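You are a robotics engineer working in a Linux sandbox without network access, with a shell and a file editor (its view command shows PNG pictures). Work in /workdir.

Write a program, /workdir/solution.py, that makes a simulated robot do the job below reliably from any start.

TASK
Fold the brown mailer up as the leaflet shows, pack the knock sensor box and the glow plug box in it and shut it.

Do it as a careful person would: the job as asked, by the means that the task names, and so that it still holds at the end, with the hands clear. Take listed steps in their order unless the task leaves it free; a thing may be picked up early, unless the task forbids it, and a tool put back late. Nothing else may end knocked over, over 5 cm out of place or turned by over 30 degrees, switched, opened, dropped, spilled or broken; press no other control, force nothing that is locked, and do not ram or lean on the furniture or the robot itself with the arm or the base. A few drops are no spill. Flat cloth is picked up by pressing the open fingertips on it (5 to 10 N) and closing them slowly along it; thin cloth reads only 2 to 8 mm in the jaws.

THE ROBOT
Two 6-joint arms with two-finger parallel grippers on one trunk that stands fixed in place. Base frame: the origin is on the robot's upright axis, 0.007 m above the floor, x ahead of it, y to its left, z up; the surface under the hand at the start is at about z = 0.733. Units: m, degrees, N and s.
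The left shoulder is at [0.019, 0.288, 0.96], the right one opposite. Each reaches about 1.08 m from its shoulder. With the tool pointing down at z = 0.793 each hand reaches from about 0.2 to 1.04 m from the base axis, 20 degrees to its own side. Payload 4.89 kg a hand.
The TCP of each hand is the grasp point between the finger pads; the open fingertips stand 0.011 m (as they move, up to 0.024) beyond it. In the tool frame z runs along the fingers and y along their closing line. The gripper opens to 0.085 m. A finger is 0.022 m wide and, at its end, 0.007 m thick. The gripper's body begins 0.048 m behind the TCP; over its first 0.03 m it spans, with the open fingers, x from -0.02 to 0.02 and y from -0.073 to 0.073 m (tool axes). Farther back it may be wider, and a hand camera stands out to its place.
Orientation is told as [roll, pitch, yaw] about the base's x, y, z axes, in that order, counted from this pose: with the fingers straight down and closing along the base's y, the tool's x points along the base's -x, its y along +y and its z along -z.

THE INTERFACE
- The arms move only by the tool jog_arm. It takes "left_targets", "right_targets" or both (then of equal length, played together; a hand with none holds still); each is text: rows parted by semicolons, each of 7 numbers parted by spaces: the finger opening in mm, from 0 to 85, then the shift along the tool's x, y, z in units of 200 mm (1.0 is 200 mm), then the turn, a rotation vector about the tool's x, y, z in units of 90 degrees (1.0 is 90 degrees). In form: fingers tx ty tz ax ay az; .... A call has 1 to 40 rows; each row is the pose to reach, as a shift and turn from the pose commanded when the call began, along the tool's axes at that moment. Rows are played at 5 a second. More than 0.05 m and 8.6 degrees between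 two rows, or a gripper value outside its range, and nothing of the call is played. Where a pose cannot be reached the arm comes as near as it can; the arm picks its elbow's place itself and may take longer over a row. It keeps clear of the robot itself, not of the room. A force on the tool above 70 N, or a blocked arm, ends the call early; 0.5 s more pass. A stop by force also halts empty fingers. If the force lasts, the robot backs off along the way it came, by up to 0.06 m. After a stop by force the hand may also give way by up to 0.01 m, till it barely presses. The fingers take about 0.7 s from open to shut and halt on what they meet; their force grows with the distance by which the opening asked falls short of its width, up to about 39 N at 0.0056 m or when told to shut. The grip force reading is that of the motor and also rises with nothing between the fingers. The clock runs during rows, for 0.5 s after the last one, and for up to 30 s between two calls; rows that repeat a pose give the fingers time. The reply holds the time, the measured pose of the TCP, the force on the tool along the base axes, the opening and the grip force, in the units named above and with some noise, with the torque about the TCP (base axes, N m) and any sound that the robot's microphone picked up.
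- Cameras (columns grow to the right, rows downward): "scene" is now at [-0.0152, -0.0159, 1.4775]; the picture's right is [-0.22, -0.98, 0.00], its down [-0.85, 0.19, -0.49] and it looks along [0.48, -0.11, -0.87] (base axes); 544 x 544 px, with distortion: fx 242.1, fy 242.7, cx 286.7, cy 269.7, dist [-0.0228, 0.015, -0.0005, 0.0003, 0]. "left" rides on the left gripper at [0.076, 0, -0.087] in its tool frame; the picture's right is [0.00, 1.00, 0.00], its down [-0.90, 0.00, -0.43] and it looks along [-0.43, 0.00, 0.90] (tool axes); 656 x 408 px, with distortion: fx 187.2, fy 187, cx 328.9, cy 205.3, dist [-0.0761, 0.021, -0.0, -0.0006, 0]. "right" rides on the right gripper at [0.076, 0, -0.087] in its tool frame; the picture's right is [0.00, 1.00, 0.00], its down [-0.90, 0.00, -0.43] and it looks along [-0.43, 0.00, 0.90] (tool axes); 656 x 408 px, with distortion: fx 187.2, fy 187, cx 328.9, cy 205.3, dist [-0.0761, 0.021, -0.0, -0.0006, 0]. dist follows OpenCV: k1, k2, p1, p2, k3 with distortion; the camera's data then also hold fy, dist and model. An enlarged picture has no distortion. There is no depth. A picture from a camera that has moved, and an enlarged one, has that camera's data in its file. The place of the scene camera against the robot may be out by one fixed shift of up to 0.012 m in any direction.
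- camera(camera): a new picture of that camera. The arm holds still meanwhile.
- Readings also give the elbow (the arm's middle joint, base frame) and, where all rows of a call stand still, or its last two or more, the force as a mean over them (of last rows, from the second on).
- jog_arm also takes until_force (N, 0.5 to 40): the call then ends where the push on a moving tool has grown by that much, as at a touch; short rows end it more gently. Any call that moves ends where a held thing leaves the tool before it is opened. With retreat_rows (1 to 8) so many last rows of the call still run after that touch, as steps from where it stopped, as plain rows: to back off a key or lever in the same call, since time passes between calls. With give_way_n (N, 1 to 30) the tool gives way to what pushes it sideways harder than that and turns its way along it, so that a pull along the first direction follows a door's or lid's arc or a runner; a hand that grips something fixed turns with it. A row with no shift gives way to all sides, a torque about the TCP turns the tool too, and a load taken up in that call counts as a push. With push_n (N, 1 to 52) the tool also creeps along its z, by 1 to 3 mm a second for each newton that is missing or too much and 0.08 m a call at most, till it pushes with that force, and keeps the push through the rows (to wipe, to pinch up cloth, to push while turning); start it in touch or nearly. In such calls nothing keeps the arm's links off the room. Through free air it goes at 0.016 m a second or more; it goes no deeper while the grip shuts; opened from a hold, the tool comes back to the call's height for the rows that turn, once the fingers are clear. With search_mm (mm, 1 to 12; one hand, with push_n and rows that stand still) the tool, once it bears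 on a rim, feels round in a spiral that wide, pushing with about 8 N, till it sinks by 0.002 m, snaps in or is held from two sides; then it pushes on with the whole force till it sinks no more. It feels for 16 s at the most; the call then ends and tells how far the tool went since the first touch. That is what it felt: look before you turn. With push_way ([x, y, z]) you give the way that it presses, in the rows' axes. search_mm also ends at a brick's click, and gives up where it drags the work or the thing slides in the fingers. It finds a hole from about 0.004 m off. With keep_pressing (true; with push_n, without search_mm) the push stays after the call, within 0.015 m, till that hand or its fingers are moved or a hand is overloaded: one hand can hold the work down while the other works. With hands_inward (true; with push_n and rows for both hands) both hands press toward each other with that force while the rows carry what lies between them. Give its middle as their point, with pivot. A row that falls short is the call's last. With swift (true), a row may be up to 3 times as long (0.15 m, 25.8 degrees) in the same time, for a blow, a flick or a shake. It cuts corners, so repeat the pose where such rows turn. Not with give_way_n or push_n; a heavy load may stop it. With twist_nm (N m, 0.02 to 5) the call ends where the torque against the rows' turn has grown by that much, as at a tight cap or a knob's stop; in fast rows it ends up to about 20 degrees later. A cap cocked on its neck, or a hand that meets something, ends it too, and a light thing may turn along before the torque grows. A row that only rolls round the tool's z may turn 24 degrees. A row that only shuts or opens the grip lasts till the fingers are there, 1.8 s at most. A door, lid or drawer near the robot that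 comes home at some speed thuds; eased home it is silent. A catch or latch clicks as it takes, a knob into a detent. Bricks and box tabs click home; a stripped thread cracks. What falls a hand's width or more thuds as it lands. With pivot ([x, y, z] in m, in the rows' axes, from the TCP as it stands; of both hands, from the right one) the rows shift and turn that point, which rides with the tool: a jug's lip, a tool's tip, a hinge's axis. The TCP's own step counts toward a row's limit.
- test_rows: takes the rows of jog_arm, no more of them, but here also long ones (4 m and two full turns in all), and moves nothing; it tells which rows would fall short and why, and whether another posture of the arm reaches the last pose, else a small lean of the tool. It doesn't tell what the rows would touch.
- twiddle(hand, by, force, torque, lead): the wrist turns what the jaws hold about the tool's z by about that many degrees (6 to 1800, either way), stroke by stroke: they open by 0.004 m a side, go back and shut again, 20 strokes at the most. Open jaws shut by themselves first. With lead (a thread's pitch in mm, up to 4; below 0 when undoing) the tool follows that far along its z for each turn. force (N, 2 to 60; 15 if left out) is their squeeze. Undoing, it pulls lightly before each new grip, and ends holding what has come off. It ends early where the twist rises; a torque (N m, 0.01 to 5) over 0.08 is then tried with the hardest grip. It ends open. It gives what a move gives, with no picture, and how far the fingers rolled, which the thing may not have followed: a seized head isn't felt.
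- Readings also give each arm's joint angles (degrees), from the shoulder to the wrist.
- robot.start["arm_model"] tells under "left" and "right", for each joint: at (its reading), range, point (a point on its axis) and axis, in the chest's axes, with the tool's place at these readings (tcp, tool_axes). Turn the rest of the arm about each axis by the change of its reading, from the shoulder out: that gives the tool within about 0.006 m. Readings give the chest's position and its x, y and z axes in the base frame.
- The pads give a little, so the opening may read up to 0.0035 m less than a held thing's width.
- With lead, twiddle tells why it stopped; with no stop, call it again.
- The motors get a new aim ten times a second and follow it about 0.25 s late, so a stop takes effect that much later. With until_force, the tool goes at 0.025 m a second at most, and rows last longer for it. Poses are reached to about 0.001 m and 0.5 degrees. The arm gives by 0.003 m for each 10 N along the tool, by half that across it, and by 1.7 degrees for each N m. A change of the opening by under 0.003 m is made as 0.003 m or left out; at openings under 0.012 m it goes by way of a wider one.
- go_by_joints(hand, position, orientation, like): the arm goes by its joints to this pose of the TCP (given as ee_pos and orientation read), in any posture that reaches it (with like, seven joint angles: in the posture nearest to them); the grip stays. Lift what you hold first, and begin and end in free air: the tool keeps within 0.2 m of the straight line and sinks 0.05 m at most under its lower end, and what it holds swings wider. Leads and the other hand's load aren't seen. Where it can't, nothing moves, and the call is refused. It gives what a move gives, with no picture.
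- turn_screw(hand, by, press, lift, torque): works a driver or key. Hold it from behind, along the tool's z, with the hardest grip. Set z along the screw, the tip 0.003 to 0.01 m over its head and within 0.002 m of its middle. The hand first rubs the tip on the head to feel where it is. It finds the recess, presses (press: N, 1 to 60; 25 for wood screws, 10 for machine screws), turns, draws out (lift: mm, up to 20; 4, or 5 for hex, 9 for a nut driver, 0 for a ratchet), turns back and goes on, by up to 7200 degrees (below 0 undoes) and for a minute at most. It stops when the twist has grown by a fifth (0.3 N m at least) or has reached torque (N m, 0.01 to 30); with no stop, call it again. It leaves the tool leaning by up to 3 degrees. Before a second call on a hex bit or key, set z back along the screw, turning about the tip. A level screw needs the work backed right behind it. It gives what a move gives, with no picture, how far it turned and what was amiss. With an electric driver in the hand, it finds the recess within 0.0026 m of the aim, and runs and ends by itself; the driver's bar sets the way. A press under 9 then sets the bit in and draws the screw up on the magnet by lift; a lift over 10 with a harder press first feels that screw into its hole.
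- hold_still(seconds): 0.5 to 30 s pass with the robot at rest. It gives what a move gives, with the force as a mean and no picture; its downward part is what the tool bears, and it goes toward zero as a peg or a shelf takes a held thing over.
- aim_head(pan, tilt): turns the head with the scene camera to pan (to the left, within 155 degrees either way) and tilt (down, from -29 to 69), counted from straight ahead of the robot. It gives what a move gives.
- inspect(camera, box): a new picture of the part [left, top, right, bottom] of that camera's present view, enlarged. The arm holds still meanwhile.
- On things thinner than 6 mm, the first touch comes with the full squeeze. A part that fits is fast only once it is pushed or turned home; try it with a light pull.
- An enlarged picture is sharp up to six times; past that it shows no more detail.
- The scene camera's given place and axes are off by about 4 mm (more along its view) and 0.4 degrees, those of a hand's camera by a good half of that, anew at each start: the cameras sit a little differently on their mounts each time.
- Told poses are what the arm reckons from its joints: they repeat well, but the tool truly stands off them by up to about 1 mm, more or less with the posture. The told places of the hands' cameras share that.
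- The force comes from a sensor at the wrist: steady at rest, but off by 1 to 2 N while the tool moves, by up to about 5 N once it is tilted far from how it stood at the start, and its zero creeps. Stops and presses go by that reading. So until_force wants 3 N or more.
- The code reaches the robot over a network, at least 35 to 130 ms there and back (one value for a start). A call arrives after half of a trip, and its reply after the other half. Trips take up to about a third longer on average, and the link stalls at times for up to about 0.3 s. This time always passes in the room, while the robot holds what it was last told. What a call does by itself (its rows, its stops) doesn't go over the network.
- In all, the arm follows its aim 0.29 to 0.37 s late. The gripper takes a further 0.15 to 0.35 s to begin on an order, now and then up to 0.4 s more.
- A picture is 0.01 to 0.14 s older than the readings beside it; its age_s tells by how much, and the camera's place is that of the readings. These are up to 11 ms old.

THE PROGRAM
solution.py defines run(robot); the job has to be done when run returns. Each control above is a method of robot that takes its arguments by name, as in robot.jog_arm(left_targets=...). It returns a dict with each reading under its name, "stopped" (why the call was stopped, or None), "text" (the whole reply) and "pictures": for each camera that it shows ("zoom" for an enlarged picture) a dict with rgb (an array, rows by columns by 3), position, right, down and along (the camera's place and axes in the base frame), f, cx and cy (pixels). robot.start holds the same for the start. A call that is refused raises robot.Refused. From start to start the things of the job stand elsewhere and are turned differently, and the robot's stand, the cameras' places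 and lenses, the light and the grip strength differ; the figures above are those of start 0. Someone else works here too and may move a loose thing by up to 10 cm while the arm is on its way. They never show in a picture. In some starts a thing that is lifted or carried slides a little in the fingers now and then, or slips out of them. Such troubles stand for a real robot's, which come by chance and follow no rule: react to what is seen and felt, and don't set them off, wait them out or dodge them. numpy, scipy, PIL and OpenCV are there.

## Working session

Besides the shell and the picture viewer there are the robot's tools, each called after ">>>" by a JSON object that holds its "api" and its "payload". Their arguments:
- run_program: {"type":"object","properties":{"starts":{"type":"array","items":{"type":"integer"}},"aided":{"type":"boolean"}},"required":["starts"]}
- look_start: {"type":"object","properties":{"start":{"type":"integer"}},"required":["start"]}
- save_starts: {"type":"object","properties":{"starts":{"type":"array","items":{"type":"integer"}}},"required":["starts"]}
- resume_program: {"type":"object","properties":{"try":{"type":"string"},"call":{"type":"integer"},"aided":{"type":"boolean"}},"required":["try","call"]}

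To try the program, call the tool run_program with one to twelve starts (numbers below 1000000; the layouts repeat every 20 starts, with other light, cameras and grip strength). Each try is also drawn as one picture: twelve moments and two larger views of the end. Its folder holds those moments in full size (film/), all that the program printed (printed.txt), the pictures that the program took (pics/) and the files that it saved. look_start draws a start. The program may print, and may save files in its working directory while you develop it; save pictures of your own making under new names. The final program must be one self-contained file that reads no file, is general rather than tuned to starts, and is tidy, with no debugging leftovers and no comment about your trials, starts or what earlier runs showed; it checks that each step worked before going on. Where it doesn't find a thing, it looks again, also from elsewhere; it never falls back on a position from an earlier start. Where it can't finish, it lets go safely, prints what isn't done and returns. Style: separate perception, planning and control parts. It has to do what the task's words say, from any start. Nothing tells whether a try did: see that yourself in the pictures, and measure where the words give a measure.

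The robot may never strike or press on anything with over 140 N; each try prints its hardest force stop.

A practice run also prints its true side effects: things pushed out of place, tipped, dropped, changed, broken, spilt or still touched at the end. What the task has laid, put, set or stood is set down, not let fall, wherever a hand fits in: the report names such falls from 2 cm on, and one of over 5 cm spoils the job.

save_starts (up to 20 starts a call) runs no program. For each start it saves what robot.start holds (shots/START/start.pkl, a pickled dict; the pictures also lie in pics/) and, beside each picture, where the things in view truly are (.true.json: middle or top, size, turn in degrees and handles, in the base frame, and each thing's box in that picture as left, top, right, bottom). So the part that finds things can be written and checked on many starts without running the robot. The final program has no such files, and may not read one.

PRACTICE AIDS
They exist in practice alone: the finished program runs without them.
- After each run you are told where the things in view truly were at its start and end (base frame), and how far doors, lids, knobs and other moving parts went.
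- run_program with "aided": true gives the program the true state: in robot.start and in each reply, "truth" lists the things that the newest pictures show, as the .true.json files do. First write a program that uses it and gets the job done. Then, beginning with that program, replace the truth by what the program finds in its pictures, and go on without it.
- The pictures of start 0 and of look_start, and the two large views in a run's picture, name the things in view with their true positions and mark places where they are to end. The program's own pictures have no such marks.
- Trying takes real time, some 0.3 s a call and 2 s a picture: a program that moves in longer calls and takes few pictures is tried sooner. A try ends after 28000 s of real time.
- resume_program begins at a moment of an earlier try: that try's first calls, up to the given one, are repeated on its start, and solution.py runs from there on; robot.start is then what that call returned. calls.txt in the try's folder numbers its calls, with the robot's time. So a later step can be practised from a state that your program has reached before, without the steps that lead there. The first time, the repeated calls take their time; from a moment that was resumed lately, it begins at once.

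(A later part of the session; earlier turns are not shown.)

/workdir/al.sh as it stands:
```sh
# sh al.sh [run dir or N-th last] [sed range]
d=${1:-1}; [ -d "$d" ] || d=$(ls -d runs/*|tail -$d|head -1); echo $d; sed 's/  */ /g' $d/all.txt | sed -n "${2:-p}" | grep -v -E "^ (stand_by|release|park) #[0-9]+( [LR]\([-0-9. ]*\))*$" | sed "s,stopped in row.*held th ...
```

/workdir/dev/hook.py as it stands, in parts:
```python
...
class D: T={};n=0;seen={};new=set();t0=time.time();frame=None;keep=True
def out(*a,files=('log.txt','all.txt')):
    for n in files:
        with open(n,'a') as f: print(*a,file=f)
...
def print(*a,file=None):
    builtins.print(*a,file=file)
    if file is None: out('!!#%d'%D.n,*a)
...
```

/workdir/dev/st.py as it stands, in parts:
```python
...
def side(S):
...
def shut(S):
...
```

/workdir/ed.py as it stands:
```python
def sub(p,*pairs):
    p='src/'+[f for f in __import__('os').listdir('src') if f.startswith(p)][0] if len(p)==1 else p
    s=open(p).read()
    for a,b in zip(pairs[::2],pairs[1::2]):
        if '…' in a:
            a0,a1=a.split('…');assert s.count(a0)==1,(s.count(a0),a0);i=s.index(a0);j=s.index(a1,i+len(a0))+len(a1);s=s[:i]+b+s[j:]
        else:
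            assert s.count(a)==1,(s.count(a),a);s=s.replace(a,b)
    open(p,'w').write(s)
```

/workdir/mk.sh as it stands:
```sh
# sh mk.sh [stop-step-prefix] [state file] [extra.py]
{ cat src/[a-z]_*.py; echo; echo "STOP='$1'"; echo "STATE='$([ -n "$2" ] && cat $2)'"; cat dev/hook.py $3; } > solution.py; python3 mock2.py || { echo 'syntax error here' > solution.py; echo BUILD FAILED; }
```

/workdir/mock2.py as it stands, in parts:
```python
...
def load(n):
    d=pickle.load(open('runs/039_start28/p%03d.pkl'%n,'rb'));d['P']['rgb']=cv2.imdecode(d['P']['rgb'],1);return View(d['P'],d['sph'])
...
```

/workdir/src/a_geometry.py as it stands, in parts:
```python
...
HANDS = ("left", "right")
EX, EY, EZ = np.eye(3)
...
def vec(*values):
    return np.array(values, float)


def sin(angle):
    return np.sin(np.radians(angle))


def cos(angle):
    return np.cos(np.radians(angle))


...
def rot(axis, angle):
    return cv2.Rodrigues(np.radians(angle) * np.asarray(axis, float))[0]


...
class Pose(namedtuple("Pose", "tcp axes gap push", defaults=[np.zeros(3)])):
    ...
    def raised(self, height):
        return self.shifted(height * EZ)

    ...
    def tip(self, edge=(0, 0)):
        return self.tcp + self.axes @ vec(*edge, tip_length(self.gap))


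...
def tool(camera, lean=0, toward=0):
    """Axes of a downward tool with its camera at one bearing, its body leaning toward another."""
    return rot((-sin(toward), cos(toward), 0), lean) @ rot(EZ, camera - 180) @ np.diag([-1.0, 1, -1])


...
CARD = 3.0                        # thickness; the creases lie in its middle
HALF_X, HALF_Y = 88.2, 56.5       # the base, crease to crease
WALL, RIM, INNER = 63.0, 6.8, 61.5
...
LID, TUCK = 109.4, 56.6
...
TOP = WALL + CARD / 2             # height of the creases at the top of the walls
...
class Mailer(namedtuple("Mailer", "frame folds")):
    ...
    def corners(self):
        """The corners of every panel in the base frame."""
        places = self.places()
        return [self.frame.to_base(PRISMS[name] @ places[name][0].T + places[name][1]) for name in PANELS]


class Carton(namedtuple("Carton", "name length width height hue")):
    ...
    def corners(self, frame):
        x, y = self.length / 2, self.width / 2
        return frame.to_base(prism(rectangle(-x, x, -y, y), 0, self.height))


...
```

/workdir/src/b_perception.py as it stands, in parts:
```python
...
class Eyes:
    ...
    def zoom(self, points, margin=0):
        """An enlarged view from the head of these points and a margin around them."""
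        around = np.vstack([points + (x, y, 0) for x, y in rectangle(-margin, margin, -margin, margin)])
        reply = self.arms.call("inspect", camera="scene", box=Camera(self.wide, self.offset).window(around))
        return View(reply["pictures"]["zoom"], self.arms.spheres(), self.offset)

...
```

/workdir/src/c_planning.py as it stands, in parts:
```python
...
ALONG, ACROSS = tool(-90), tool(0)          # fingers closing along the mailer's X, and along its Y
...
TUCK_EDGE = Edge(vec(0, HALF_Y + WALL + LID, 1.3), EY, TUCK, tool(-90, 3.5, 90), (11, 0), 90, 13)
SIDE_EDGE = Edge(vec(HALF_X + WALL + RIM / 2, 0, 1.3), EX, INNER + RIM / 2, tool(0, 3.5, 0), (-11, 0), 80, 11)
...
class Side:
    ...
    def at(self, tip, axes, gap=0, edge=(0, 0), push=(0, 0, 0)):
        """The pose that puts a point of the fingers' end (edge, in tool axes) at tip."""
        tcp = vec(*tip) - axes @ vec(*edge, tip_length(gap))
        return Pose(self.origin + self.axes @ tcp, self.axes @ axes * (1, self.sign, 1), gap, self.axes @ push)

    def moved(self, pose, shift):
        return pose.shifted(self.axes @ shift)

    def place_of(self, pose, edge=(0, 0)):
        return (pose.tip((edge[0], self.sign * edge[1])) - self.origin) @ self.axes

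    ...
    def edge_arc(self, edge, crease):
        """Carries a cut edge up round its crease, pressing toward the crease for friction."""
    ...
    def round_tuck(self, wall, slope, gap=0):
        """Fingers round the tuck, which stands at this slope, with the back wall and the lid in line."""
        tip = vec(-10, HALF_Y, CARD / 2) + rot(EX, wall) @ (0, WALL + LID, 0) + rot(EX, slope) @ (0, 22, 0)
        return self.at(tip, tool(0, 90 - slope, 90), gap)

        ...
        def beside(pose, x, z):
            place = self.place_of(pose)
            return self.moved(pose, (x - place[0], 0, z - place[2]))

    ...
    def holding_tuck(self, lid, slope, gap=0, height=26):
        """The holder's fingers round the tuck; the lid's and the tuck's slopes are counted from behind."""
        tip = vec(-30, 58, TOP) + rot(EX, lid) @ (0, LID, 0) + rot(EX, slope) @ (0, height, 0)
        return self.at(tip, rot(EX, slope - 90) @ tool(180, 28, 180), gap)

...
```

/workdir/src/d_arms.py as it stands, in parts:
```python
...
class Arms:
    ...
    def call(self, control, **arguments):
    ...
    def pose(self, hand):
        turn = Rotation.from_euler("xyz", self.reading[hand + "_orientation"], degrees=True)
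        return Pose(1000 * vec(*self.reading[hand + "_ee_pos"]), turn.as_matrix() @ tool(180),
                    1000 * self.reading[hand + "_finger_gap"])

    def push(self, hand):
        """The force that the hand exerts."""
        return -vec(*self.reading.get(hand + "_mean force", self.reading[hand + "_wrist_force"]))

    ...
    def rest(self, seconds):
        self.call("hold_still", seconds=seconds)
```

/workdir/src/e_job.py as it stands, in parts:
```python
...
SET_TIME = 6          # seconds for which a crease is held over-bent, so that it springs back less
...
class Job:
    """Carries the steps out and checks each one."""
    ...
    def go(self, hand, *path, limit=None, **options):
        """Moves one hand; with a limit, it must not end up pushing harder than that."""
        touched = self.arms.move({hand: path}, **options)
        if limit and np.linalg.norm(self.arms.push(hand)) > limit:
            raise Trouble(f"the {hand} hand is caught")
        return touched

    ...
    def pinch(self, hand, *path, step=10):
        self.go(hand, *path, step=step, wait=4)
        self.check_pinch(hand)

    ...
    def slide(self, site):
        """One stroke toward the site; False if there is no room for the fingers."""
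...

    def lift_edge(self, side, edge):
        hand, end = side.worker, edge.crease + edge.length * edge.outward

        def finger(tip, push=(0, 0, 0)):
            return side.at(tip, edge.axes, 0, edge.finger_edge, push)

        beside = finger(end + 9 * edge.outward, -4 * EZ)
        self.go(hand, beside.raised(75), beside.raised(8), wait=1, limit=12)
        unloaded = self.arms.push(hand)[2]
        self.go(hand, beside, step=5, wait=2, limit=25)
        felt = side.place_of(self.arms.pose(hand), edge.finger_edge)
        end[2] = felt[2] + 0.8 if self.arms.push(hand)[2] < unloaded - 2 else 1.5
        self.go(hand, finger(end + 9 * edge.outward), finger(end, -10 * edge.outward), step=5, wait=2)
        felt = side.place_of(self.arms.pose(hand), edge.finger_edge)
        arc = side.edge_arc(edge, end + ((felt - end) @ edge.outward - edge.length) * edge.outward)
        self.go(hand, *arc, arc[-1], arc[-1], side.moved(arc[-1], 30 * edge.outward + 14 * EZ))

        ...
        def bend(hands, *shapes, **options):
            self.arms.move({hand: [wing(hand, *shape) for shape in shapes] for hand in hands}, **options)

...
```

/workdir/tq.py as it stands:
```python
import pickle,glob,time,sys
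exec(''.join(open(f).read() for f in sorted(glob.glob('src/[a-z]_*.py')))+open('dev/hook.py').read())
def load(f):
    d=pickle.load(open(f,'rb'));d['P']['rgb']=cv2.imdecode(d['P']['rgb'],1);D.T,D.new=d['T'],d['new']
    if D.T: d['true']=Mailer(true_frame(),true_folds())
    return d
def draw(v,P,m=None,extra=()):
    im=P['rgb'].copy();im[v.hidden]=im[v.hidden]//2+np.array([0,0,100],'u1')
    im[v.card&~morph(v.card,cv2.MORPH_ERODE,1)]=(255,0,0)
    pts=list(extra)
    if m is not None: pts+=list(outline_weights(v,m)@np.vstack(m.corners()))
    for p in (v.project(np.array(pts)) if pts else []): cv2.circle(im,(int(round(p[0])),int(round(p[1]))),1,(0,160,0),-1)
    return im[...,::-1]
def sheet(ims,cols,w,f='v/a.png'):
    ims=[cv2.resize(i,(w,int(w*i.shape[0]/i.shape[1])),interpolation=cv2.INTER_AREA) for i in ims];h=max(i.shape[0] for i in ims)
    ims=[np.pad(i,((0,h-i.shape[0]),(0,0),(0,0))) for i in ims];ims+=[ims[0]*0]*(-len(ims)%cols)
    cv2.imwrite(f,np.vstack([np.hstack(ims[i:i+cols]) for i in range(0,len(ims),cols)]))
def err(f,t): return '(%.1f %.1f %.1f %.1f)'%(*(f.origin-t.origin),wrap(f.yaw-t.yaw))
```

```bash
cd /workdir && ls runs/045_start33 | grep -v -E '^p[0-9]+|^state'; sed -n '215,222p' runs/047_start57/calls.txt | cut -c1-600; for s in 21 23 26 30 31 47 57 62; do echo "== $s"; grep -A5 -E '^> lift the (front wall|tuck|left inner|right inner)' runs/047_start$s/all.txt >/dev/null; grep lift_edge runs/047_start$s/all.txt | sed 's/  */ /g; s/lift_edge//' | paste - - - - | cut -c1-220; done; for s in 32 33 34; do echo "== $s"; grep lift_edge runs/045_start$s/all.txt | sed 's/  */ /g; s/lift_edge//' | paste - - -  | cut -c1-220; done
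```

```text
all.txt
calls.txt
film
film.png
log.txt
pics
printed.txt
solution.py
215 446.4 s jog_arm
216 446.5 s inspect
217 450.5 s jog_arm
218 452.0 s jog_arm
219 453.9 s jog_arm
220 460.0 s jog_arm
221 463.5 s jog_arm
222 463.5 s inspect
== 21
  #31 R(30 -139 7.6)	  #32 R(30 -139 -1.7)F(0 -0 2)	  #33 R(29 -130 -0.6)F(-1 -10 1)	  #34 R(29 -98 76.0) fw=42
  #51 R(1 305 8.1)	  #52 R(1 304 -0.5)F(1 -0 4)	  #53 R(-0 296 0.1)F(-0 11 0)	  #54 R(0 269 70.6) t=7
  #57 R(0 305 7.5)	  #58 R(1 305 -0.4)F(1 -1 3)	  #59 R(-0 296 -0.5)F(1 6 3)	  #60 R(1 269 69.6) t=42
  #166 L(-239 -0 7.6)	  #167 L(-240 -1 -0.2)F(0 -1 3)	  #168 L(-230 -0 0.9)F(-3 -1 -0)	  #169 L(-205 -1 78.7) liw=30
== 23
  #73 R(32 -139 6.5)	  #74 R(32 -140 -2.0)	  #75 R(31 -131 0.4)F(2 -14 3)	  #76 R(30 -98 76.4)
  #79 R(31 -139 7.9)	  #80 R(31 -140 -1.9)	  #81 R(31 -131 0.7)F(-2 -12 2)	  #82 R(31 -98 76.8)
  #85 R(31 -139 7.6)	  #86 R(32 -139 -1.7)	  #87 R(31 -131 0.6)F(1 -12 2)	  #88 R(31 -99 76.9)
  #91 R(31 -140 8.0)F(0 -0 2)	  #92 R(31 -139 -2.5)	  #93 R(31 -131 0.2)F(2 -14 3)	  #94 R(31 -97 76.7) fw=42
  #111 L(-1 307 6.5)	  #112 L(-1 306 -0.6)F(-0 1 5)	  #113 L(1 297 0.1)F(1 12 1)	  #114 L(-0 269 71.4) t=7
  #117 L(0 305 7.4)	  #118 L(-0 305 -0.2)F(-0 -1 5)	  #119 L(0 296 0.4)F(-1 8 1)	  #120 L(-0 268 71.1) t=43
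  #201 L(-240 -2 6.9)	  #202 L(-240 -1 -0.2)F(0 -2 7)	  #203 L(-230 -1 0.5)F(-6 0 1)	  #204 L(-206 -1 78.0) liw=29
  #251 R(240 2 7.3)F(0 -1 2)	  #252 R(240 1 -0.4)F(2 -1 6)	  #253 R(230 1 1.2)F(8 1 1)	  #254 R(206 1 77.8)
  #257 R(239 2 6.7)	  #258 R(239 1 -0.5)F(0 -1 4)	  #259 R(229 1 0.9)F(7 1 0)	  #260 R(206 1 78.5) riw=23
== 26
  #56 R(27 -141 9.2)	  #57 R(28 -140 -1.1)	  #58 R(28 -130 0.7)F(-1 -11 2)	  #59 R(28 -97 77.4) fw=42
  #76 R(0 305 8.8)	  #77 R(1 304 0.6)F(0 -1 5)	  #78 R(1 297 0.9)F(1 12 0)	  #79 R(1 270 71.2) t=42
  #157 L(-240 1 8.4)	  #158 L(-240 1 0.2)F(-1 -2 7)	  #159 L(-230 1 0.4)F(-7 -0 1)	  #160 L(-207 1 78.4) liw=26
  #222 R(240 -1 7.8)	  #223 R(239 -2 0.8)F(-0 -0 4)	  #224 R(230 -3 1.7)F(8 -1 0)	  #225 R(207 -2 79.5) riw=28
== 30
  #31 R(31 -139 7.6)	  #32 R(31 -139 -1.6)	  #33 R(31 -130 -0.6)F(1 -12 3)	  #34 R(30 -97 76.2) fw=42
  #51 R(0 306 6.6)	  #52 R(0 304 -0.2)F(0 -1 4)	  #53 R(-1 296 1.2)F(0 12 0)	  #54 R(-1 270 71.6) t=42
  #158 L(-240 -1 6.7)	  #159 L(-239 -1 0.0)F(-1 -1 4)	  #160 L(-227 -1 1.9)F(-1 -0 2)	  #161 L(-203 -2 78.7)
  #164 L(-240 -1 7.8)	  #165 L(-240 -1 0.1)F(-1 -0 5)	  #166 L(-230 -2 1.3)F(-6 0 1)	  #167 L(-205 -2 78.3)
  #170 L(-239 -1 7.5)F(-0 1 2)	  #171 L(-240 -1 0.1)F(-1 -0 5)	  #172 L(-230 -2 1.0)F(-7 1 1)	  #173 L(-206 -2 78.8) liw=30
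  #205 R(241 -0 7.2)	  #206 R(241 0 -0.2)F(1 0 4)	  #207 R(230 0 0.2)F(6 -1 1)	  #208 R(206 1 78.5) riw=31
== 31
  #71 R(30 -140 7.9)	  #72 R(30 -140 -0.8)	  #73 R(30 -130 0.0)F(1 -9 2)	  #74 R(30 -98 76.6) fw=42
  #91 R(-0 305 7.3)	  #92 R(-1 305 0.0)F(1 -1 5)	  #93 R(-2 297 1.5)F(1 11 -0)	  #94 R(-1 270 71.9) t=42
  #199 L(-240 -1 8.6)	  #200 L(-240 1 0.0)F(-1 -2 5)	  #201 L(-230 1 0.6)F(-5 -0 -0)	  #202 L(-207 1 78.6) liw=29
== 47
  #74 R(29 -141 8.4)	  #75 R(29 -141 -1.5)	  #76 R(29 -127 1.8)	  #77 R(27 -92 77.0)
  #80 R(27 -138 8.1)	  #81 R(29 -141 -1.1)	  #82 R(29 -131 0.5)F(-1 -10 1)	  #83 R(29 -98 77.0)
  #86 L(-13 38 7.8)F(1 7 43) R(29 -140 8.2)	  #87 R(29 -140 -1.9)	  #88 R(29 -131 0.6)F(1 -11 1)	  #89 R(29 -98 77.8)
  #92 R(28 -140 8.6)	  #93 R(29 -141 -1.7)	  #94 R(28 -127 2.0) x=622	  #95 R(29 -93 77.5)
== 57
  #42 R(30 -141 8.5)	  #43 R(30 -139 -0.2)F(1 -1 4)	  #44 R(30 -130 0.9)F(-2 -11 1)	  #45 R(30 -97 77.3)
  #48 R(30 -140 7.9)	  #49 R(30 -140 -0.2)F(-0 -0 2)	  #50 R(30 -130 -0.1)F(-1 -10 5)	  #51 L(-11 40 7.2)F(-1 6 45) R(30 -97 76.0) fw=42
  #68 R(-1 304 8.5)	  #69 R(-1 305 -0.1)F(0 -2 5)	  #70 R(-2 296 0.6)F(-0 10 -1)	  #71 R(-1 270 70.3) t=7
  #74 R(-1 305 8.0)	  #75 R(-1 305 0.1)F(0 -2 5)	  #76 R(-1 296 0.8)F(1 8 0)	  #77 R(-1 269 70.9) t=41
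  #167 L(-239 -1 8.4)	  #168 L(-240 -2 0.1)F(-0 -0 5)	  #169 L(-230 -2 1.3)F(-5 2 -0)	  #170 L(-206 -1 79.0) liw=30
  #217 R(241 0 7.7)	  #218 R(242 0 0.3)F(-0 -2 4)	  #219 R(230 1 1.1)F(3 0 -1)	  #220 R(206 1 78.6) riw=23
== 62
  #63 R(30 -140 9.4)	  #64 R(31 -139 -0.6)F(0 -1 3)	  #65 R(31 -130 -0.1)F(-1 -8 4)	  #66 R(30 -98 75.7) fw=42
  #83 R(1 305 7.1)	  #84 R(-0 305 0.4)F(1 -1 4)	  #85 R(-1 297 1.2)F(1 11 -0)	  #86 R(-1 270 71.3) t=42
  #247 L(-239 -1 8.1)	  #248 L(-240 -2 1.1)F(0 -2 7)	  #249 L(-230 -2 1.6)F(-7 -0 1)	  #250 L(-207 -1 80.3) liw=30
  #285 R(240 -2 9.1)	  #286 R(240 -1 0.4)F(-0 -2 7)	  #287 R(230 0 1.0)F(6 1 0)	  #288 R(206 1 78.1) riw=31
== 32
  #68 R(31 -140 -0.2)F(0 -0 2)	  #69 R(30 -130 0.6)F(0 -8 5)	  #70 R(30 -98 76.8) fw=42
  #86 R(1 305 1.0)F(1 -2 7)	  #87 R(1 297 1.0)F(-1 12 6)	  #88 R(1 270 69.5) t=42
  #163 L(-239 -1 1.1)F(0 -1 7)	  #164 L(-229 -0 1.0)F(-7 1 6)	  #165 L(-205 -1 78.1) liw=35
  #197 R(241 -1 0.7)F(-1 -2 5)	  #198 R(230 -1 0.8)F(3 -1 4)	  #199 R(207 -1 78.0) riw=33
== 33
  #47 R(29 -137 -0.7)	  #48 R(30 -130 -1.2)F(-2 -9 1)	  #49 R(30 -97 75.6) fw=42
  #65 R(1 306 -0.2)F(1 -0 3)	  #66 R(0 298 -0.3)F(0 10 3)	  #67 R(0 271 70.1) t=7
  #70 R(0 307 -0.1)F(1 -2 4)	  #71 R(-0 297 -0.1)F(-0 7 4)	  #72 R(0 271 70.3) t=43
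  #153 L(-239 -1 -0.2)F(2 -1 5)	  #154 L(-230 -0 -0.2)F(-8 -0 4)	  #155 L(-205 -1 77.6) liw=34
  #186 R(240 0 0.1)F(-0 -2 6)	  #187 R(230 1 -0.1)F(5 -1 5)	  #188 R(207 2 77.4) riw=33
== 34
  #82 R(32 -140 0.1)F(0 -3 6)	  #83 L(-12 39 8.6)F(-1 -2 3) R(33 -133 0.5)F(5 -7 29)	  #92 R(30 -140 0.1)
  #93 R(31 -130 0.5)F(-1 -11 4)	  #94 R(31 -98 76.5) fw=42	  #110 R(-2 304 0.8)F(0 -2 4)
  #111 R(-3 296 0.5)F(-1 10 4)	  #112 R(-2 270 70.2) t=42	  #198 L(-240 -3 0.9)F(-0 -1 6)
  #199 L(-230 -3 0.8)F(-8 -1 4)	  #200 L(-206 -3 77.9) liw=34	  #231 R(239 2 0.8)F(-1 -1 3)
  #232 R(230 2 0.6)F(8 -1 4)	  #233 R(206 2 77.7) riw=34	
```

```bash
cd /workdir && python3 - <<'E'
from ed import sub
sub('e','''        beside = finger(end + 9 * edge.outward, -4 * EZ)…arc = side.edge_arc(''','''        beside = finger(end + 9 * edge.outward, -4 * EZ)
        self.go(hand, beside.raised(75), beside.raised(8), wait=1, limit=12)
        unloaded = self.arms.push(hand)[2]
        self.go(hand, beside, step=5, wait=2, limit=25)
        felt = side.place_of(self.arms.pose(hand), edge.finger_edge)
        end[2] = felt[2] if self.arms.push(hand)[2] < unloaded - 2 else 0.4
        self.go(hand, finger(end + 9 * edge.outward + 0.6 * EZ), finger(end + edge.outward + 0.6 * EZ),
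                *[finger(end, -6 * EZ)] * 2, finger(end, -10 * edge.outward - 5 * EZ), step=5, wait=2)
        felt = side.place_of(self.arms.pose(hand), edge.finger_edge)
        end[2] = felt[2]
        arc = side.edge_arc(''',
'''        astride = side.moved(side.round_tuck(wall, 90, 60), 21 * EY)…side.round_tuck(wall, 90))''',
'''        path = side.gather_edge(TUCK_EDGE, WALL + LID, wall, ACROSS)
        self.go(hand, path[0].raised(70), path[0], wait=1, limit=12)
        self.pinch(hand, *path[1:], side.round_tuck(wall, 90, 24), side.round_tuck(wall, 90))''',
'''        astride = side.moved(grip(wall, 70), (28, 0, -5.5))…grip(wall))''',
'''        path = side.gather_edge(SIDE_EDGE, WALL + RIM / 2, wall, ALONG)
        self.go(hand, path[0].raised(70), path[0], wait=1, limit=12)
        self.pinch(hand, *path[1:], grip(wall, 24), grip(wall))''')
sub('c','''    def on_front_wall(''','''    def gather_edge(self, edge, span, slope, axes):
        """The outer one of two open fingers leads a lifted edge up round its crease, so that it need not slide.
        The card that bears the crease has this span and slope."""
        def radial(angle):
            return cos(angle) * edge.outward + sin(angle) * EZ

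        crease, path = edge.crease + span * (radial(slope) - edge.outward), []
        for angle, gap in zip(np.linspace(slope + 17, 70, 7), np.linspace(70, 40, 7)):
            overlap = np.interp(angle, [45, 70], [11, 25])
            path.append(self.at(crease + edge.length * radial(angle) + (CARD - gap / 2) * edge.outward - overlap * EZ, axes, gap))
        return path

    def on_front_wall(''',
'tip = vec(-10, HALF_Y, CARD / 2) + rot(EX, wall) @ (0, WALL + LID, 0)','tip = vec(0, HALF_Y, CARD / 2) + rot(EX, wall) @ (0, WALL + LID, 0)')
E
sh al.sh runs/047_start62 '/> fold the right wing/,$p' | head -40;  sh al.sh runs/047_start30 '/> fold the right wing/,/> fold the tuck/p' | grep -v fold_wing; sh al.sh runs/047_start30 '/> lift the back/,/> make/p'
```

```text
runs/047_start62
> fold the right wing in
 hold #355 R(95 -34 134.9)
 look #356 q0.81 (0.3 0.0 -0.3|0.3) fw 97/89
 press #357 R(95 -34 75.4)
 press #358 R(95 -34 64.8)F(-1 -1 16)
 press #359 R(95 -34 64.6)F(-0 1 26)
 look #360 q0.80 (0.4 0.2 -0.3|0.3) fw 96/89
 hold_tuck #361 L(-31 140 163.8)
 hold_tuck #362 L(-30 62 206.7)g11.6F(-0 3 11) bw=91 l=-15 t=39
!!#362 Trying to fold the right wing in: the left hand has no card between its fingers.
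 let_go #363 l=-30 t=43
 let_go #364 R(107 -68 124.6)
 look #366 q0.83 (0.3 -0.3 -0.3|0.3) l -35/-30 fw 96/89
 hold #367 R(95 -34 134.8)
 look #368 q0.80 (0.3 -0.1 -0.3|0.2) t 48/43 fw 95/89
 press #369 R(95 -34 75.6)
 press #370 R(95 -34 64.7)F(-1 -1 16)
 press #371 R(95 -34 64.5)F(-0 2 26)
 look #372 q0.79 (0.2 -0.1 -0.3|0.2) t 48/43 l -36/-30 fw 95/89
 hold_tuck #373 L(-30 129 169.2)
 hold_tuck #374 L(-30 61 205.8)g12.8F(-1 2 10) l=-16
!!#374 Trying to fold the right wing in: the left hand has no card between its fingers.
 let_go #375 l=-30
 let_go #376 R(107 -69 124.7)
 look #378 q0.83 (0.2 -0.5 -0.3|0.3) t 49/44 l -35/-30 fw 95/89
 hold #379 R(95 -34 134.4)
 look #380 q0.80 (0.3 -0.3 -0.3|0.2)
 press #381 R(95 -34 75.3)
 press #382 R(95 -35 64.6)F(-1 -1 17)
 press #383 R(94 -35 64.4)F(-0 1 26)
 look #384 q0.79 (0.2 -0.2 -0.3|0.2) l -35/-30
 hold_tuck #385 L(-30 125 169.7)
 hold_tuck #386 L(-30 60 205.4)g12.8F(0 2 11) l=-15
!!#386 Trying to fold the right wing in: the left hand has no card between its fingers.
 let_go #387 l=-29 t=47
 let_go #388 R(106 -69 123.7)
 look #390 q0.82 (0.2 -0.2 -0.3|0.3)
 hold #391 R(95 -35 134.1)
 look #392 q0.79 (0.3 -0.1 -0.3|0.1)
runs/047_start30
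> fold the right wing in
 hold #300 R(94 -34 134.7)F(1 2 0)
 look #301 q0.92 (-0.3 -0.4 -0.9|0.3)
 press #302 R(94 -34 75.5)
 press #303 R(94 -35 64.1)F(1 1 15)
 press #304 R(94 -35 63.9)F(-1 3 24)
 look #305 q0.92 (-0.1 -0.0 -0.9|0.3)
 hold_tuck #306 L(-31 141 161.3)F(-0 1 3)
 hold_tuck #307 L(-30 58 202.0)g2.9F(0 1 8) bw=91 l=-3 t=2
 hold_tuck #308 L(-30 58 202.0)g2.9F(1 1 23)
 rest #316
 look #319 q1.00 (-0.3 -0.3 -0.9|0.4)
#299 fold right wing in t636 =102 q1.00 (-0.3 -0.3 -0.9|0.4)
> fold the left wing in
 release #320F(0 -1 3) l=-16 t=17
 look #322 q0.94 (0.0 -0.4 -0.9|0.3)
 hold #323 L(-94 -36 133.5)F(-2 -0 1)
 look #324 q0.91 (-0.2 -0.1 -0.9|0.4)
 press #325 L(-95 -36 74.7)F(-2 -0 1)
 press #326 L(-95 -36 64.3)F(-0 0 20)
 press #327 L(-95 -36 64.1)F(-1 -0 27)
 look #328 q0.91 (-0.3 -0.2 -0.9|0.2)
 hold_tuck #329 R(29 100 182.0)
 hold_tuck #330 R(29 59 200.0)g3.2F(1 1 2) l=-3 t=2
 hold_tuck #331 R(29 59 200.0)g3.2F(1 2 18)
 rest #339
 stand_by #341 L(-261 -20 190.1)F(0 0 2)
 look #342 q1.00 (-0.1 -0.4 -0.9|0.3)
#319 fold left wing in t686 =101 q1.00 (-0.1 -0.4 -0.9|0.3)
> fold the tuck
runs/047_start30
> lift the back wall
 lift_back #57 R(-10 249 83.7)
 lift_back #58 R(-10 229 22.6)g2.9F(1 2 1) t=90
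 lift_back #59 R(-10 12 186.3)g2.9F(-4 3 0) bw=96 l=7 t=27
 rest #60
 lift_back #61 L(-29 -14 3.4)F(-1 -4 50) bw=48 l=1 t=40
 look #63 q0.95 (0.1 -0.1 -0.9|0.1)
#56 lift back wall t129 =48,40,1 q0.95 (0.1 -0.1 -0.9|0.1)
> fold the back wall up
 fold_back #64 R(107 151 165.4)
 fold_back #65 R(106 57 125.5)g30.4 bw=82 l=4 rw=3 t=27
 fold_back #66 R(107 57 124.6)g2.9F(0 2 1) bw=89 l=1 rw=0
 bend #67 R(107 37 114.1)g2.9F(-2 -0 11) bw=121 l=-43
 fold_back #70 L(-106 47 163.6)g49.9
 fold_back #71 L(-108 36 115.1)g2.9F(-0 0 2)
 bend #72 L(-108 -6 76.1)g2.9F(-7 -0 41) R(107 -6 75.7)g2.9F(3 1 37) lbe=-71 l=-75 rbe=-71 x=457
 rest #73 L(-108 -6 75.1)g2.9F(-5 1 32) R(107 -7 74.5)g2.9F(3 2 30) lbe=-79 rbe=-79
 bend #74 L(-108 78 114.6)g2.9F(-0 -1 5) R(107 78 114.4)g2.9F(3 -1 1) bw=99 lbe=-44 l=-40 rbe=-44
 fold_back #75 L(-108 104 158.2)g49.6F(1 -1 2) R(106 104 157.8) bw=94
 look #77 q0.99 (-0.1 0.1 -0.9|0.1)
#63 fold back wall up t169 =94,-40,27,-44,-44 q0.99 (-0.1 0.1 -0.9|0.1)
> make room for the sides
```

```bash
cd /workdir && python3 - <<'E'
from ed import sub
sub('c','''        places = ((y + 15, z + 13, 85), (32, 195, 85), (50, 200, 30))…for y, z, gap in places]
''','''        slope = 76 + self.mailer.folds["tuck"]
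        return [*(self.at(tip, tool(180, 28, 180), 85) for tip in ((-30, y + 15, z + 13), (-30, 32, 195))),
                self.holding_tuck(83, slope, 24), self.holding_tuck(83, slope)]
''','come down over the sloping lid\'s tuck and draw it upright.','come down over the sloping lid\'s tuck, draw the lid upright and shut.')
sub('e','''            self.pinch(holder, *path, side.holding_tuck(90, 90), step=15)
            self.go(holder, side.holding_tuck(90, 90)._replace(push=-15 * EZ), wait=2)''','''            self.pinch(holder, *path, step=15)
            upright = side.holding_tuck(90, 90)
            self.go(holder, upright, upright._replace(push=-15 * EZ), turn=6, wait=2)''')
E
for s in 21 23 26 31 57 62; do echo "== $s"; sh al.sh runs/047_start$s '/> fold the back/,/> make/p' | grep -E 'bend|rest|g[23]\.' ; grep -o ' bw=[0-9]*' runs/047_start$s/all.txt | tr -d '\n'; echo;  done
```

```text
== 21
 bend #73 R(106 37 114.4)g3.2F(-1 0 11) bw=122 l=-44
 fold_back #76 L(-107 47 164.4) R(106 37 113.5)g3.2F(0 -1 9)
 fold_back #77 L(-107 36 115.9)g2.8
 bend #78 L(-107 -2 72.9)g3.2F(1 3 23) R(105 -2 73.1)g3.2F(-1 5 24) lbe=-30 l=-62 rbe=-30 x=394
 rest #79 L(-107 -4 65.3)g2.8F(3 2 8) R(105 -4 65.7)g3.2F(-3 3 9) lbe=-74 l=-70 rbe=-74
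 bend #80 L(-107 76 114.6)g2.8F(6 -1 -1) R(106 76 114.2)g2.8F(-5 -0 -0) bw=87 lbe=-40 l=-34 rbe=-40 x=400 tilt=6
 bw=94 bw=47 bw=82 bw=88 bw=122 bw=87 bw=84 bw=86 bw=88 bw=84 bw=86 bw=88 bw=86
== 23
 bend #133 L(-107 37 114.0)g2.8F(-1 -0 12) bw=121 l=-43
 fold_back #136 L(-107 37 113.1)g3.2F(1 -1 11) R(107 44 163.1) y=99
 fold_back #137 R(107 35 114.6)g2.8
 bend #138 L(-106 -6 75.5)g3.2F(-3 3 29) R(108 -7 76.0)g2.8F(4 0 31) lbe=-59 lw=0 l=-73 rbe=-59 x=505 y=101
 rest #139 L(-106 -6 73.3)g3.2F(-4 2 27) R(108 -7 73.9)g2.8F(3 0 29) lbe=-79 l=-75 rbe=-79
 bend #140 L(-106 77 113.8)g3.2F(1 1 2) R(108 76 114.7)g2.8F(-1 -2 0) bw=98 lbe=-44 l=-39 rbe=-44
 bw=96 bw=47 bw=82 bw=89 bw=121 bw=98 bw=94 bw=92 bw=89 bw=87 bw=90 bw=87
== 26
 bend #92 R(107 37 114.8)g3.1F(0 -1 11) bw=121 l=-44
 fold_back #96 L(-107 36 115.5)g2.7
 bend #97 L(-107 -2 74.9)g3.1F(-2 2 26) R(106 -3 74.3)g2.7F(1 -0 26) lbe=-39 l=-65 rbe=-39 x=496
 rest #98 L(-107 -4 68.4)g2.7F(1 0 15) R(106 -4 67.8)g2.7F(0 0 13) lbe=-79 l=-72 rbe=-79
 bend #99 L(-108 77 115.2)g2.7F(0 -1 2) R(106 77 115.9)g2.7F(-2 -0 -2) bw=89 lbe=-44 l=-35 rbe=-44 x=500 tilt=5
 bw=95 bw=47 bw=82 bw=89 bw=121 bw=89 bw=92 bw=88 bw=86 bw=88 bw=91 bw=87 bw=90
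== 31
 fold_back #106 R(107 57 124.5)g2.9F(1 2 -0) bw=88 rw=0
 bend #107 R(107 37 114.1)g3.2F(1 -0 12) bw=121 l=-43
 fold_back #111 L(-107 36 114.2)g2.9
 bend #112 L(-106 -3 74.4)g3.2F(2 4 27) R(106 -3 73.7)g3.2F(-1 3 25) lbe=-32 l=-64 rbe=-32
 rest #113 L(-107 -5 67.2)g2.9F(3 2 12) R(107 -5 66.3)g2.9F(-1 2 9) lbe=-78 l=-71 rbe=-78
 bend #114 L(-106 76 114.2)g2.9F(5 -2 0) R(107 76 114.0)g2.9F(-3 -1 0) bw=88 lbe=-43 l=-35 rbe=-43 x=371 tilt=5
 bw=95 bw=47 bw=82 bw=88 bw=121 bw=88 bw=84 bw=85 bw=87 bw=85 bw=88 bw=84
== 57
 bend #90 R(107 37 114.4)g3.2F(3 -1 11) bw=121 l=-43
 fold_back #94 L(-106 36 114.6)g2.9
 bend #95 L(-106 -1 74.2)g3.2F(1 3 22) R(107 -1 74.8)g3.2F(0 1 23) lbe=-28 l=-60 rbe=-28 x=440
 rest #96 L(-106 -4 65.2)g2.9F(3 2 9) R(107 -3 65.7)g2.9F(-1 1 10) lbe=-73 l=-70 rbe=-73
 bend #97 L(-105 75 115.7)g2.9F(4 -0 -0) R(108 75 115.0)g2.9F(-4 -2 0) bw=86 lbe=-39 l=-34 rbe=-39 x=448 tilt=7
 bw=96 bw=48 bw=82 bw=89 bw=121 bw=86 bw=90 bw=86 bw=84 bw=86 bw=88 bw=84 bw=88
== 62
 fold_back #98 R(107 58 125.1)g2.8 bw=88
 bend #99 R(107 38 115.5)g3.2F(-1 -1 12) bw=120 l=-42
 fold_back #103 L(-108 37 115.4)g2.8
 bend #104 L(-107 -3 74.9)g3.2F(-2 5 28) R(106 -3 74.9)g3.2F(3 1 27) lbe=-33 l=-64 rbe=-33
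 rest #105 L(-107 -5 68.1)g3.2F(-0 3 14) R(106 -5 68.2)g2.8F(-1 0 12) lbe=-79 l=-72 rbe=-79
 bend #106 L(-107 76 114.0)g2.8F(3 -1 1) R(106 76 114.1)g2.8F(-3 -0 -2) bw=90 lbe=-43 l=-35 rbe=-43 x=373 tilt=5
 bw=94 bw=47 bw=82 bw=88 bw=120 bw=90 bw=86 bw=88 bw=85 bw=87 bw=84 bw=87 bw=88 bw=91
```

```bash
cd /workdir && cat mock2.py | head -40; cat > dev/z1.py <<'E'
def run(robot):
    j=Job(robot)
    if not robot.start.get('truth'): return
    j.eyes.zoom(np.vstack(j.mailer.corners()),40)
    for h in HANDS: j.arms.call('camera',camera=h)
    for t in D.T.values():
        if t['name'].startswith('brown'): out(t['name'],t['name'] in D.new,{k:v for k,v in t.items() if k in('centre','pivot','now','tilt','foot_top_z')})
    for h in HANDS: out(h,j.arms.pose(h).tip(),j.arms.reading[h+'_orientation'],j.arms.push(h))
E
sh mk.sh "" runs/047_start21/state069 dev/z1.py
```

```text
import pickle,glob,os,time
from mock import Mock
exec(''.join(open(f).read() for f in sorted(glob.glob('src/[a-z]_*.py'))));compile(open('solution.py').read(),'s','exec')
def load(n):
    d=pickle.load(open('runs/039_start28/p%03d.pkl'%n,'rb'));d['P']['rgb']=cv2.imdecode(d['P']['rgb'],1);return View(d['P'],d['sph'])
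V={n:load(n) for n in(2,3,4,5,8)};m=Mock(8);_j=m.jog_arm
def jog(**k):
    r=_j(**k)
    for h in HANDS:
        if round(r[h+'_finger_gap']*1000) in(42,21): r[h+'_finger_gap']+=.0025
    return dict(r,stopped=None,text='heard: click')
m.jog_arm=jog
Eyes.overview=lambda s,z:V[2];Eyes.from_hand=lambda s,h:V[8];Eyes.follow=lambda s,m,o:m
Eyes.zoom=lambda s,p,margin=0:V[3] if len(p)>1 else V[4] if p[0,1]<0 else V[5]
Arms.press=lambda s,p:s.move({h:[q.raised(0)] for h,q in p.items()});Job.is_packed=lambda s,c,v:True
_c=Job.carry_out
def c(j,s):
    t=time.time();_c(j,s)
    if time.time()-t>1.5: print(s.what,'%.1fs'%(time.time()-t))
    if s.what=='fold the tuck': globals().update(fit_mailer=lambda v,m,*a,**k:(m,1),scan_folds=lambda v,m,*a,**k:m)
Job.carry_out=c;run(m);print('mock',round(m.st['time_s']))
The mailer is folded, packed and shut.
mock 607
```

>>> {"api": "resume_program", "payload": {"try": "047_start21", "call": 79, "aided": true}}

```text
start 21: the program ran to its end; ended at 180 s after 4 calls; force stops 0; side effects: return box right dust is still touched; return box left dust is still touched; picture: runs/048_start21/film.png
truly, at the start (base frame, m): brown mailer middle [0.396, 0.028, 0.738], turned -88.0 degrees; knock sensor box middle [0.561, -0.322, 0.746], turned -127.0 degrees; brown mailer inside top [0.4, 0.028, 0.74], turned -88.0 degrees; glow plug box middle [0.612, 0.285, 0.747], turned -60.0 degrees; leaflet middle [0.773, -0.489, 0.869], turned -97.0 degrees; lift table pump lever middle [0.633, 0.655, 1.013], turned to -0.0 degrees (shut 0.0, open 28.0); brown mailer left lid wing middle [0.567, 0.133, 0.738], turned to 0.0 degrees (shut 90.0, open 0.0); leaflet middle [0.832, 0.009, 0.869], turned -90.0 degrees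; lift table release valve middle [0.756, 0.678, 0.832], turned to -0.0 degrees (shut 0.0, open 90.0); brown mailer right lid wing middle [0.573, -0.067, 0.738], turned to 0.0 degrees (shut 90.0, open 0.0); brown mailer left back ear middle [0.479, 0.14, 0.738], turned to 0.0 degrees (shut 90.0, open 0.0); caliper pad middle [0.445, -0.481, 0.784], turned 83.0 degrees; brown mailer left inner wall middle [0.39, 0.217, 0.738], turned to 0.0 degrees (shut 90.0, open 0.0); brown mailer left wall top middle [0.391, 0.182, 0.738], turned to 0.0 degrees (shut 90.0, open 0.0); brown mailer right back ear middle [0.486, -0.08, 0.738], turned to 0.0 degrees (shut 90.0, open 0.0); brown mailer tuck flap middle [0.653, 0.036, 0.738], turned to -0.0 degrees (shut 90.0, open 0.0)
truly, at the end (base frame, m): brown mailer middle [0.394, 0.028, 0.738], turned -89.0 degrees; brown mailer inside top [0.398, 0.028, 0.74], turned -89.0 degrees; glow plug box middle [0.612, 0.285, 0.747], turned -60.0 degrees; brown mailer right lid wing middle [0.393, -0.072, 0.814], turned to -0.0 degrees (shut 90.0, open 0.0); brown mailer left lid wing middle [0.387, 0.128, 0.814], turned to 0.4 degrees (shut 90.0, open 0.0); brown mailer right back ear middle [0.432, -0.062, 0.771], turned to -74.2 degrees (shut 90.0, open 0.0); brown mailer left back ear middle [0.427, 0.121, 0.771], turned to -74.2 degrees (shut 90.0, open 0.0); brown mailer left front ear middle [0.32, 0.129, 0.77], turned to -44.3 degrees (shut 90.0, open 0.0); brown mailer right front ear middle [0.325, -0.076, 0.77], turned to -44.3 degrees (shut 90.0, open 0.0); brown mailer left outer wall middle [0.391, 0.148, 0.738], turned to 0.3 degrees (shut 90.0, open 0.0); brown mailer right outer wall middle [0.397, -0.092, 0.738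], turned to 0.6 degrees (shut 90.0, open 0.0); brown mailer left wall top middle [0.39, 0.183, 0.738], turned to -0.0 degrees (shut 90.0, open 0.0); brown mailer right wall top middle [0.398, -0.126, 0.739], turned to -0.0 degrees (shut 90.0, open 0.0); brown mailer lid middle [0.39, 0.028, 0.813], turned to -70.2 degrees (shut 90.0, open 0.0); brown mailer left inner wall middle [0.389, 0.217, 0.739], turned to -0.0 degrees (shut 90.0, open 0.0); brown mailer right inner wall middle [0.399, -0.161, 0.739], turned to -0.0 degrees (shut 90.0, open 0.0)
truly, parts that move: lift table pump lever turns from 0 (shut) to 28 (open) degrees: -0 at the start, -0 to -0 on the way, -0 at the end; brown mailer left lid wing turns from 90 (shut) to 0 (open) degrees: 0 at the start, 0 to 0.8 on the way, 0.4 at the end; lift table release valve turns from 0 (shut) to 90 (open) degrees: -0 at the start, -0 to -0 on the way, -0 at the end; brown mailer right lid wing turns from 90 (shut) to 0 (open) degrees: 0 at the start, -1.1 to 0.8 on the way, -0 at the end; brown mailer left back ear turns from 90 (shut) to 0 (open) degrees: 0 at the start, -74.2 to 0 on the way, -74.2 at the end; brown mailer left inner wall turns from 90 (shut) to 0 (open) degrees: 0 at the start, 0 to 0 on the way, -0 at the end; brown mailer left wall top turns from 90 (shut) to 0 (open) degrees: 0 at the start, 0 to 0 on the way, -0 at the end; brown mailer right back ear turns from 90 (shut) to 0 (open) degrees: 0 at the start, -74.2 to 0 on the way, -74.2 at the end
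```

```bash
cd /workdir && cat runs/048_start21/log.txt | grep -E 'back|lid|^left|^right|mailer T' | cut -c1-200; ls runs/048_start21/pics; python3 - <<'E'
import cv2,glob,numpy as np
f=sorted(glob.glob('runs/048_start21/pics/*.png'))
print(f)
from tq import sheet
sheet([cv2.imread(x) for x in f[-3:]],2,640)
E
```

```text
brown mailer True {'centre': [0.394, 0.028, 0.738], 'tilt': 0, 'foot_top_z': [0.737, 0.74]}
brown mailer left lid wing True {'centre': [0.387, 0.128, 0.814], 'pivot': [0.388, 0.105, 0.812], 'now': 0.4}
brown mailer right lid wing True {'centre': [0.393, -0.072, 0.814], 'pivot': [0.392, -0.049, 0.812], 'now': -0.0}
brown mailer left back ear True {'centre': [0.427, 0.121, 0.771], 'pivot': [0.418, 0.114, 0.749], 'now': -74.2}
brown mailer right back ear True {'centre': [0.432, -0.062, 0.771], 'pivot': [0.422, -0.056, 0.749], 'now': -74.2}
brown mailer back wall False {'centre': [0.474, 0.03, 0.761], 'pivot': [0.452, 0.03, 0.738], 'now': 46.8}
brown mailer lid True {'centre': [0.39, 0.028, 0.813], 'pivot': [0.391, 0.028, 0.759], 'now': -70.2}
left [387.5 135.6 802.4] [0.6, -0.5, -88.3] [-2.   3.1 -7.6]
right [392.6 -77.2 802.7] [-0.3, -0.4, 91.6] [-2.9 -3.5 -9.1]
104_scene.json
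104_scene.png
105_zoom.json
105_zoom.png
106_left.json
106_left.png
107_right.json
107_right.png
['runs/048_start21/pics/104_scene.png', 'runs/048_start21/pics/105_zoom.png', 'runs/048_start21/pics/106_left.png', 'runs/048_start21/pics/107_right.png']
```

View /workdir/v/a.png

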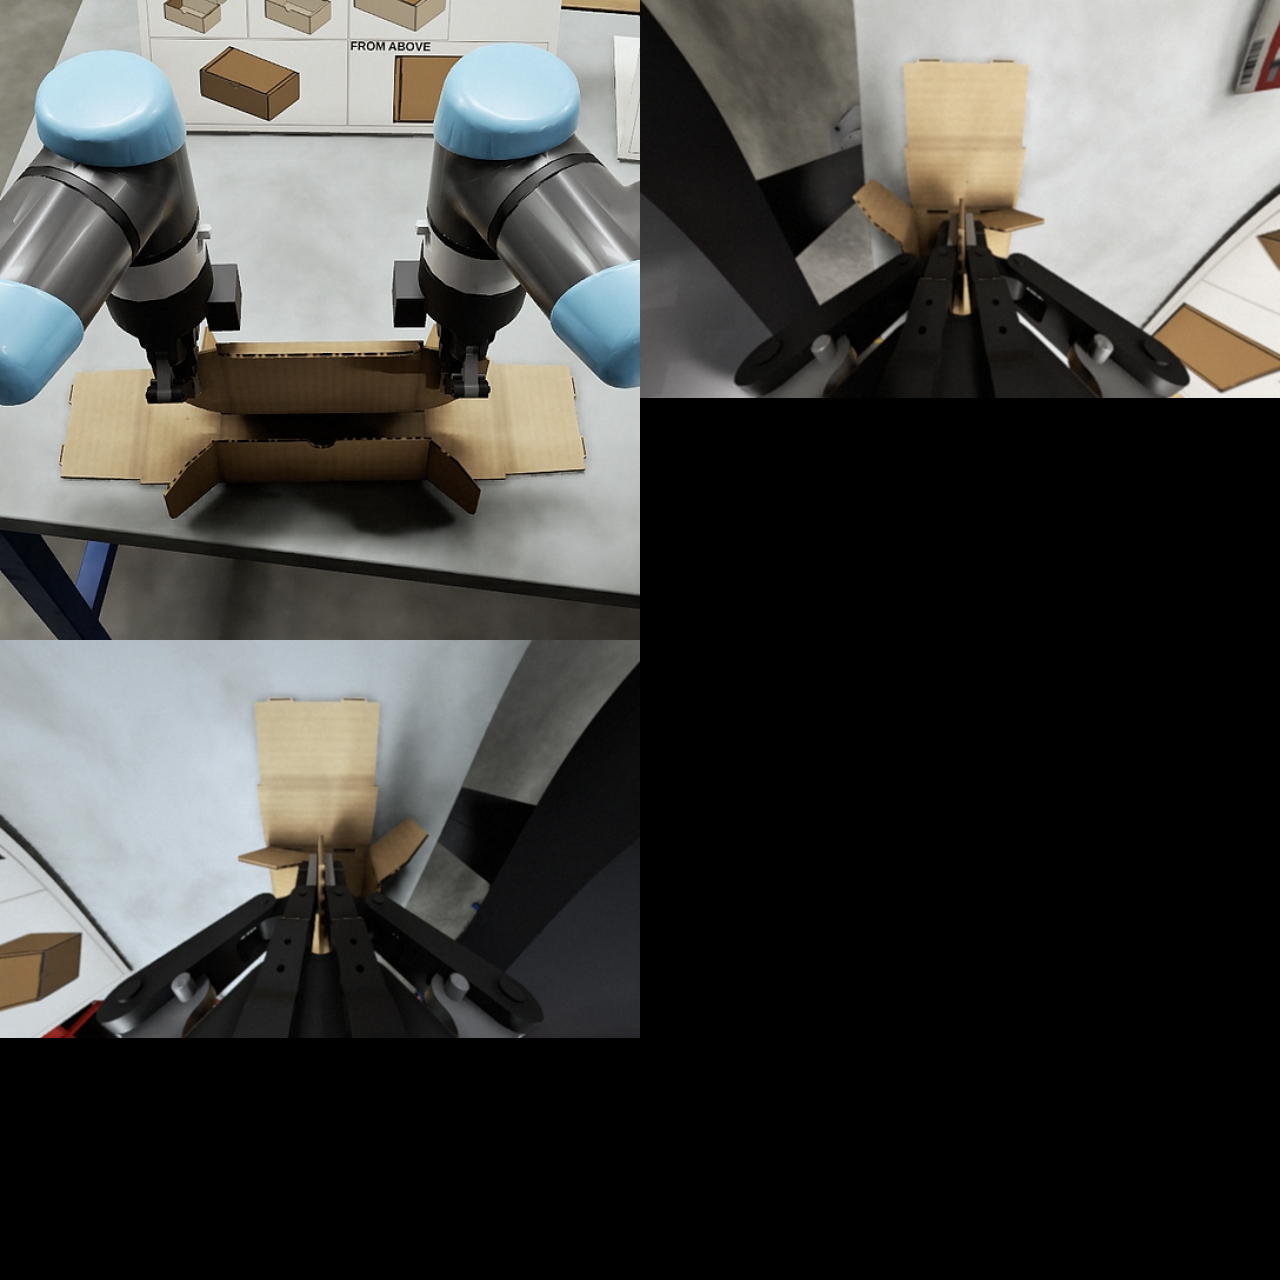

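```bash
cd /workdir && python3 - <<'E'
from ed import sub
sub('e','''        height = side.place_of(self.arms.pose(side.worker))[2] - TOP

''','''
        def grip_height(wall):
            return side.place_of(self.arms.pose(side.worker))[2] - CARD / 2 - WALL * sin(wall)

''','''        bend([side.worker], (92, -8, 8)''','''        height = grip_height(90)
        bend([side.worker], (92, -8, 8)''',
'''(160, -72, 18), (170, -80, 24), step=8)
        self.arms.rest(SET_TIME)
''','''(160, -72, 18), step=8)
        for _ in range(3):
            # The wings may creep up between the fingers under this load.
            bend(HANDS, (166, -76, 22), step=8)
            self.arms.rest(SET_TIME / 3)
            height = grip_height(163)
''')
E
sh al.sh runs/047_start47 '/> lay/,/> lift/p' | grep -v -E 'press|look' | head -50; sh al.sh runs/047_start30 '/> pack the knock/,/> fold the right w/p' | grep -v -E 'look'
```

```text
runs/047_start47
> lay the blank square
 pick #25 L(-239 120 123.3)g49.2
 pick #27 L(-239 119 32.9)g49.2
 pick #28 L(-239 119 13.5)g49.2
 pick #29 L(-239 119 10.7)g23.6
 carry #30 L(-238 120 37.9)g23.6
 >> #31 ['left
 carry #32 L(-290 174 42.5)g21.2 R(139 -218 190.0)
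!!#32 Trying to lay the blank square: the glow plug box slipped out.
 let_go #33 L(-289 174 114.9)g46.0
 pick #40 L(-282 167 123.0)g48.8
 pick #42 L(-281 167 33.2)g48.8
 pick #43 L(-281 167 13.1)g48.8
 pick #44 L(-281 167 10.5)g23.6
 carry #45 L(-282 166 37.7)g23.6
 carry #46 L(-288 173 41.7)g23.6
 carry #47 L(-184 271 41.4)g23.6
 carry #48 L(-178 264 40.4)g23.6
 carry #49 L(-177 264 12.9)g23.6
 carry #50 L(-177 264 123.3)g29.1
 slide #53 L(-98 195 112.8) R(158 -4 114.6)
 slide #59 L(-96 195 3.7)F(-5 -1 14) R(127 -41 2.8)F(4 3 12) x=624 y=143 yaw=-80
 slide #60 L(-97 194 21.8) R(128 -39 22.8)
#17 lay blank square t103 q0.96 (-1.5 -0.5 0.1|0.0)
> lift the front wall
runs/047_start30
> pack the knock sensor box
 pick #239 R(300 -48 119.5)
 pick #241 R(301 -49 29.5)
 pick #242 R(301 -48 9.4)
 pick #243 R(301 -48 3.8)g44.8
 carry #244 R(300 -49 31.6)g44.8
 >> #245 ['left
 carry #246 R(225 -49 41.2)g42.2
!!#246 Trying to pack the knock sensor box: the knock sensor box slipped out.
 let_go #247 R(225 -49 116.5)
 pick #253 R(253 -51 118.9)
 pick #255 R(252 -53 29.5)
 pick #256 R(253 -52 9.0)
 pick #257 R(253 -52 3.1)g41.9
 pick #258 R(253 -52 1.0)g14.7
!!#258 Trying to pack the knock sensor box: the knock sensor box is not between the fingers.
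 let_go #259 R(253 -53 72.6)g40.0
 pick #265 R(268 -123 119.7)
 pick #267 R(268 -124 29.7)
 pick #268 R(269 -123 9.7)
 pick #269 R(269 -123 4.0)g44.8
 carry #270 R(268 -124 31.4)g44.8
 carry #271 R(225 -124 41.7)g44.8
 carry #272 R(225 16 42.1)g44.8
 carry #273 R(152 15 99.9)g44.8
 carry #274 R(-1 14 99.3)g44.8
 carry #275 R(0 14 46.1)g44.8
 carry #276 R(0 15 21.0)g44.8
 carry #277 R(-0 14 132.2)
#233 pack knock sensor box t566 q0.93 (0.1 -0.1 -0.9|0.2)
> pack the glow plug box
 pick #284 L(-238 163 122.2)g48.6
 pick #286 L(-238 163 32.7)g48.6F(-0 -0 2)
 pick #287 L(-238 163 12.3)g48.6
 pick #288 L(-238 163 9.5)g24.0
 carry #289 L(-237 163 37.5)g24.0
 carry #290 L(-226 163 41.5)g24.0
 carry #291 L(-226 -24 41.1)g24.0
 carry #292 L(-152 -24 99.7)g24.0
 carry #293 L(-1 -25 99.0)g24.0
 carry #294 L(-1 -24 50.0)g24.0
 carry #295 L(-1 -24 25.4)g24.0
 carry #296 L(-1 -24 135.5)g29.1
#280 pack glow plug box t593 q0.93 (0.0 -0.1 -0.9|0.2)
> fold the right wing in
```

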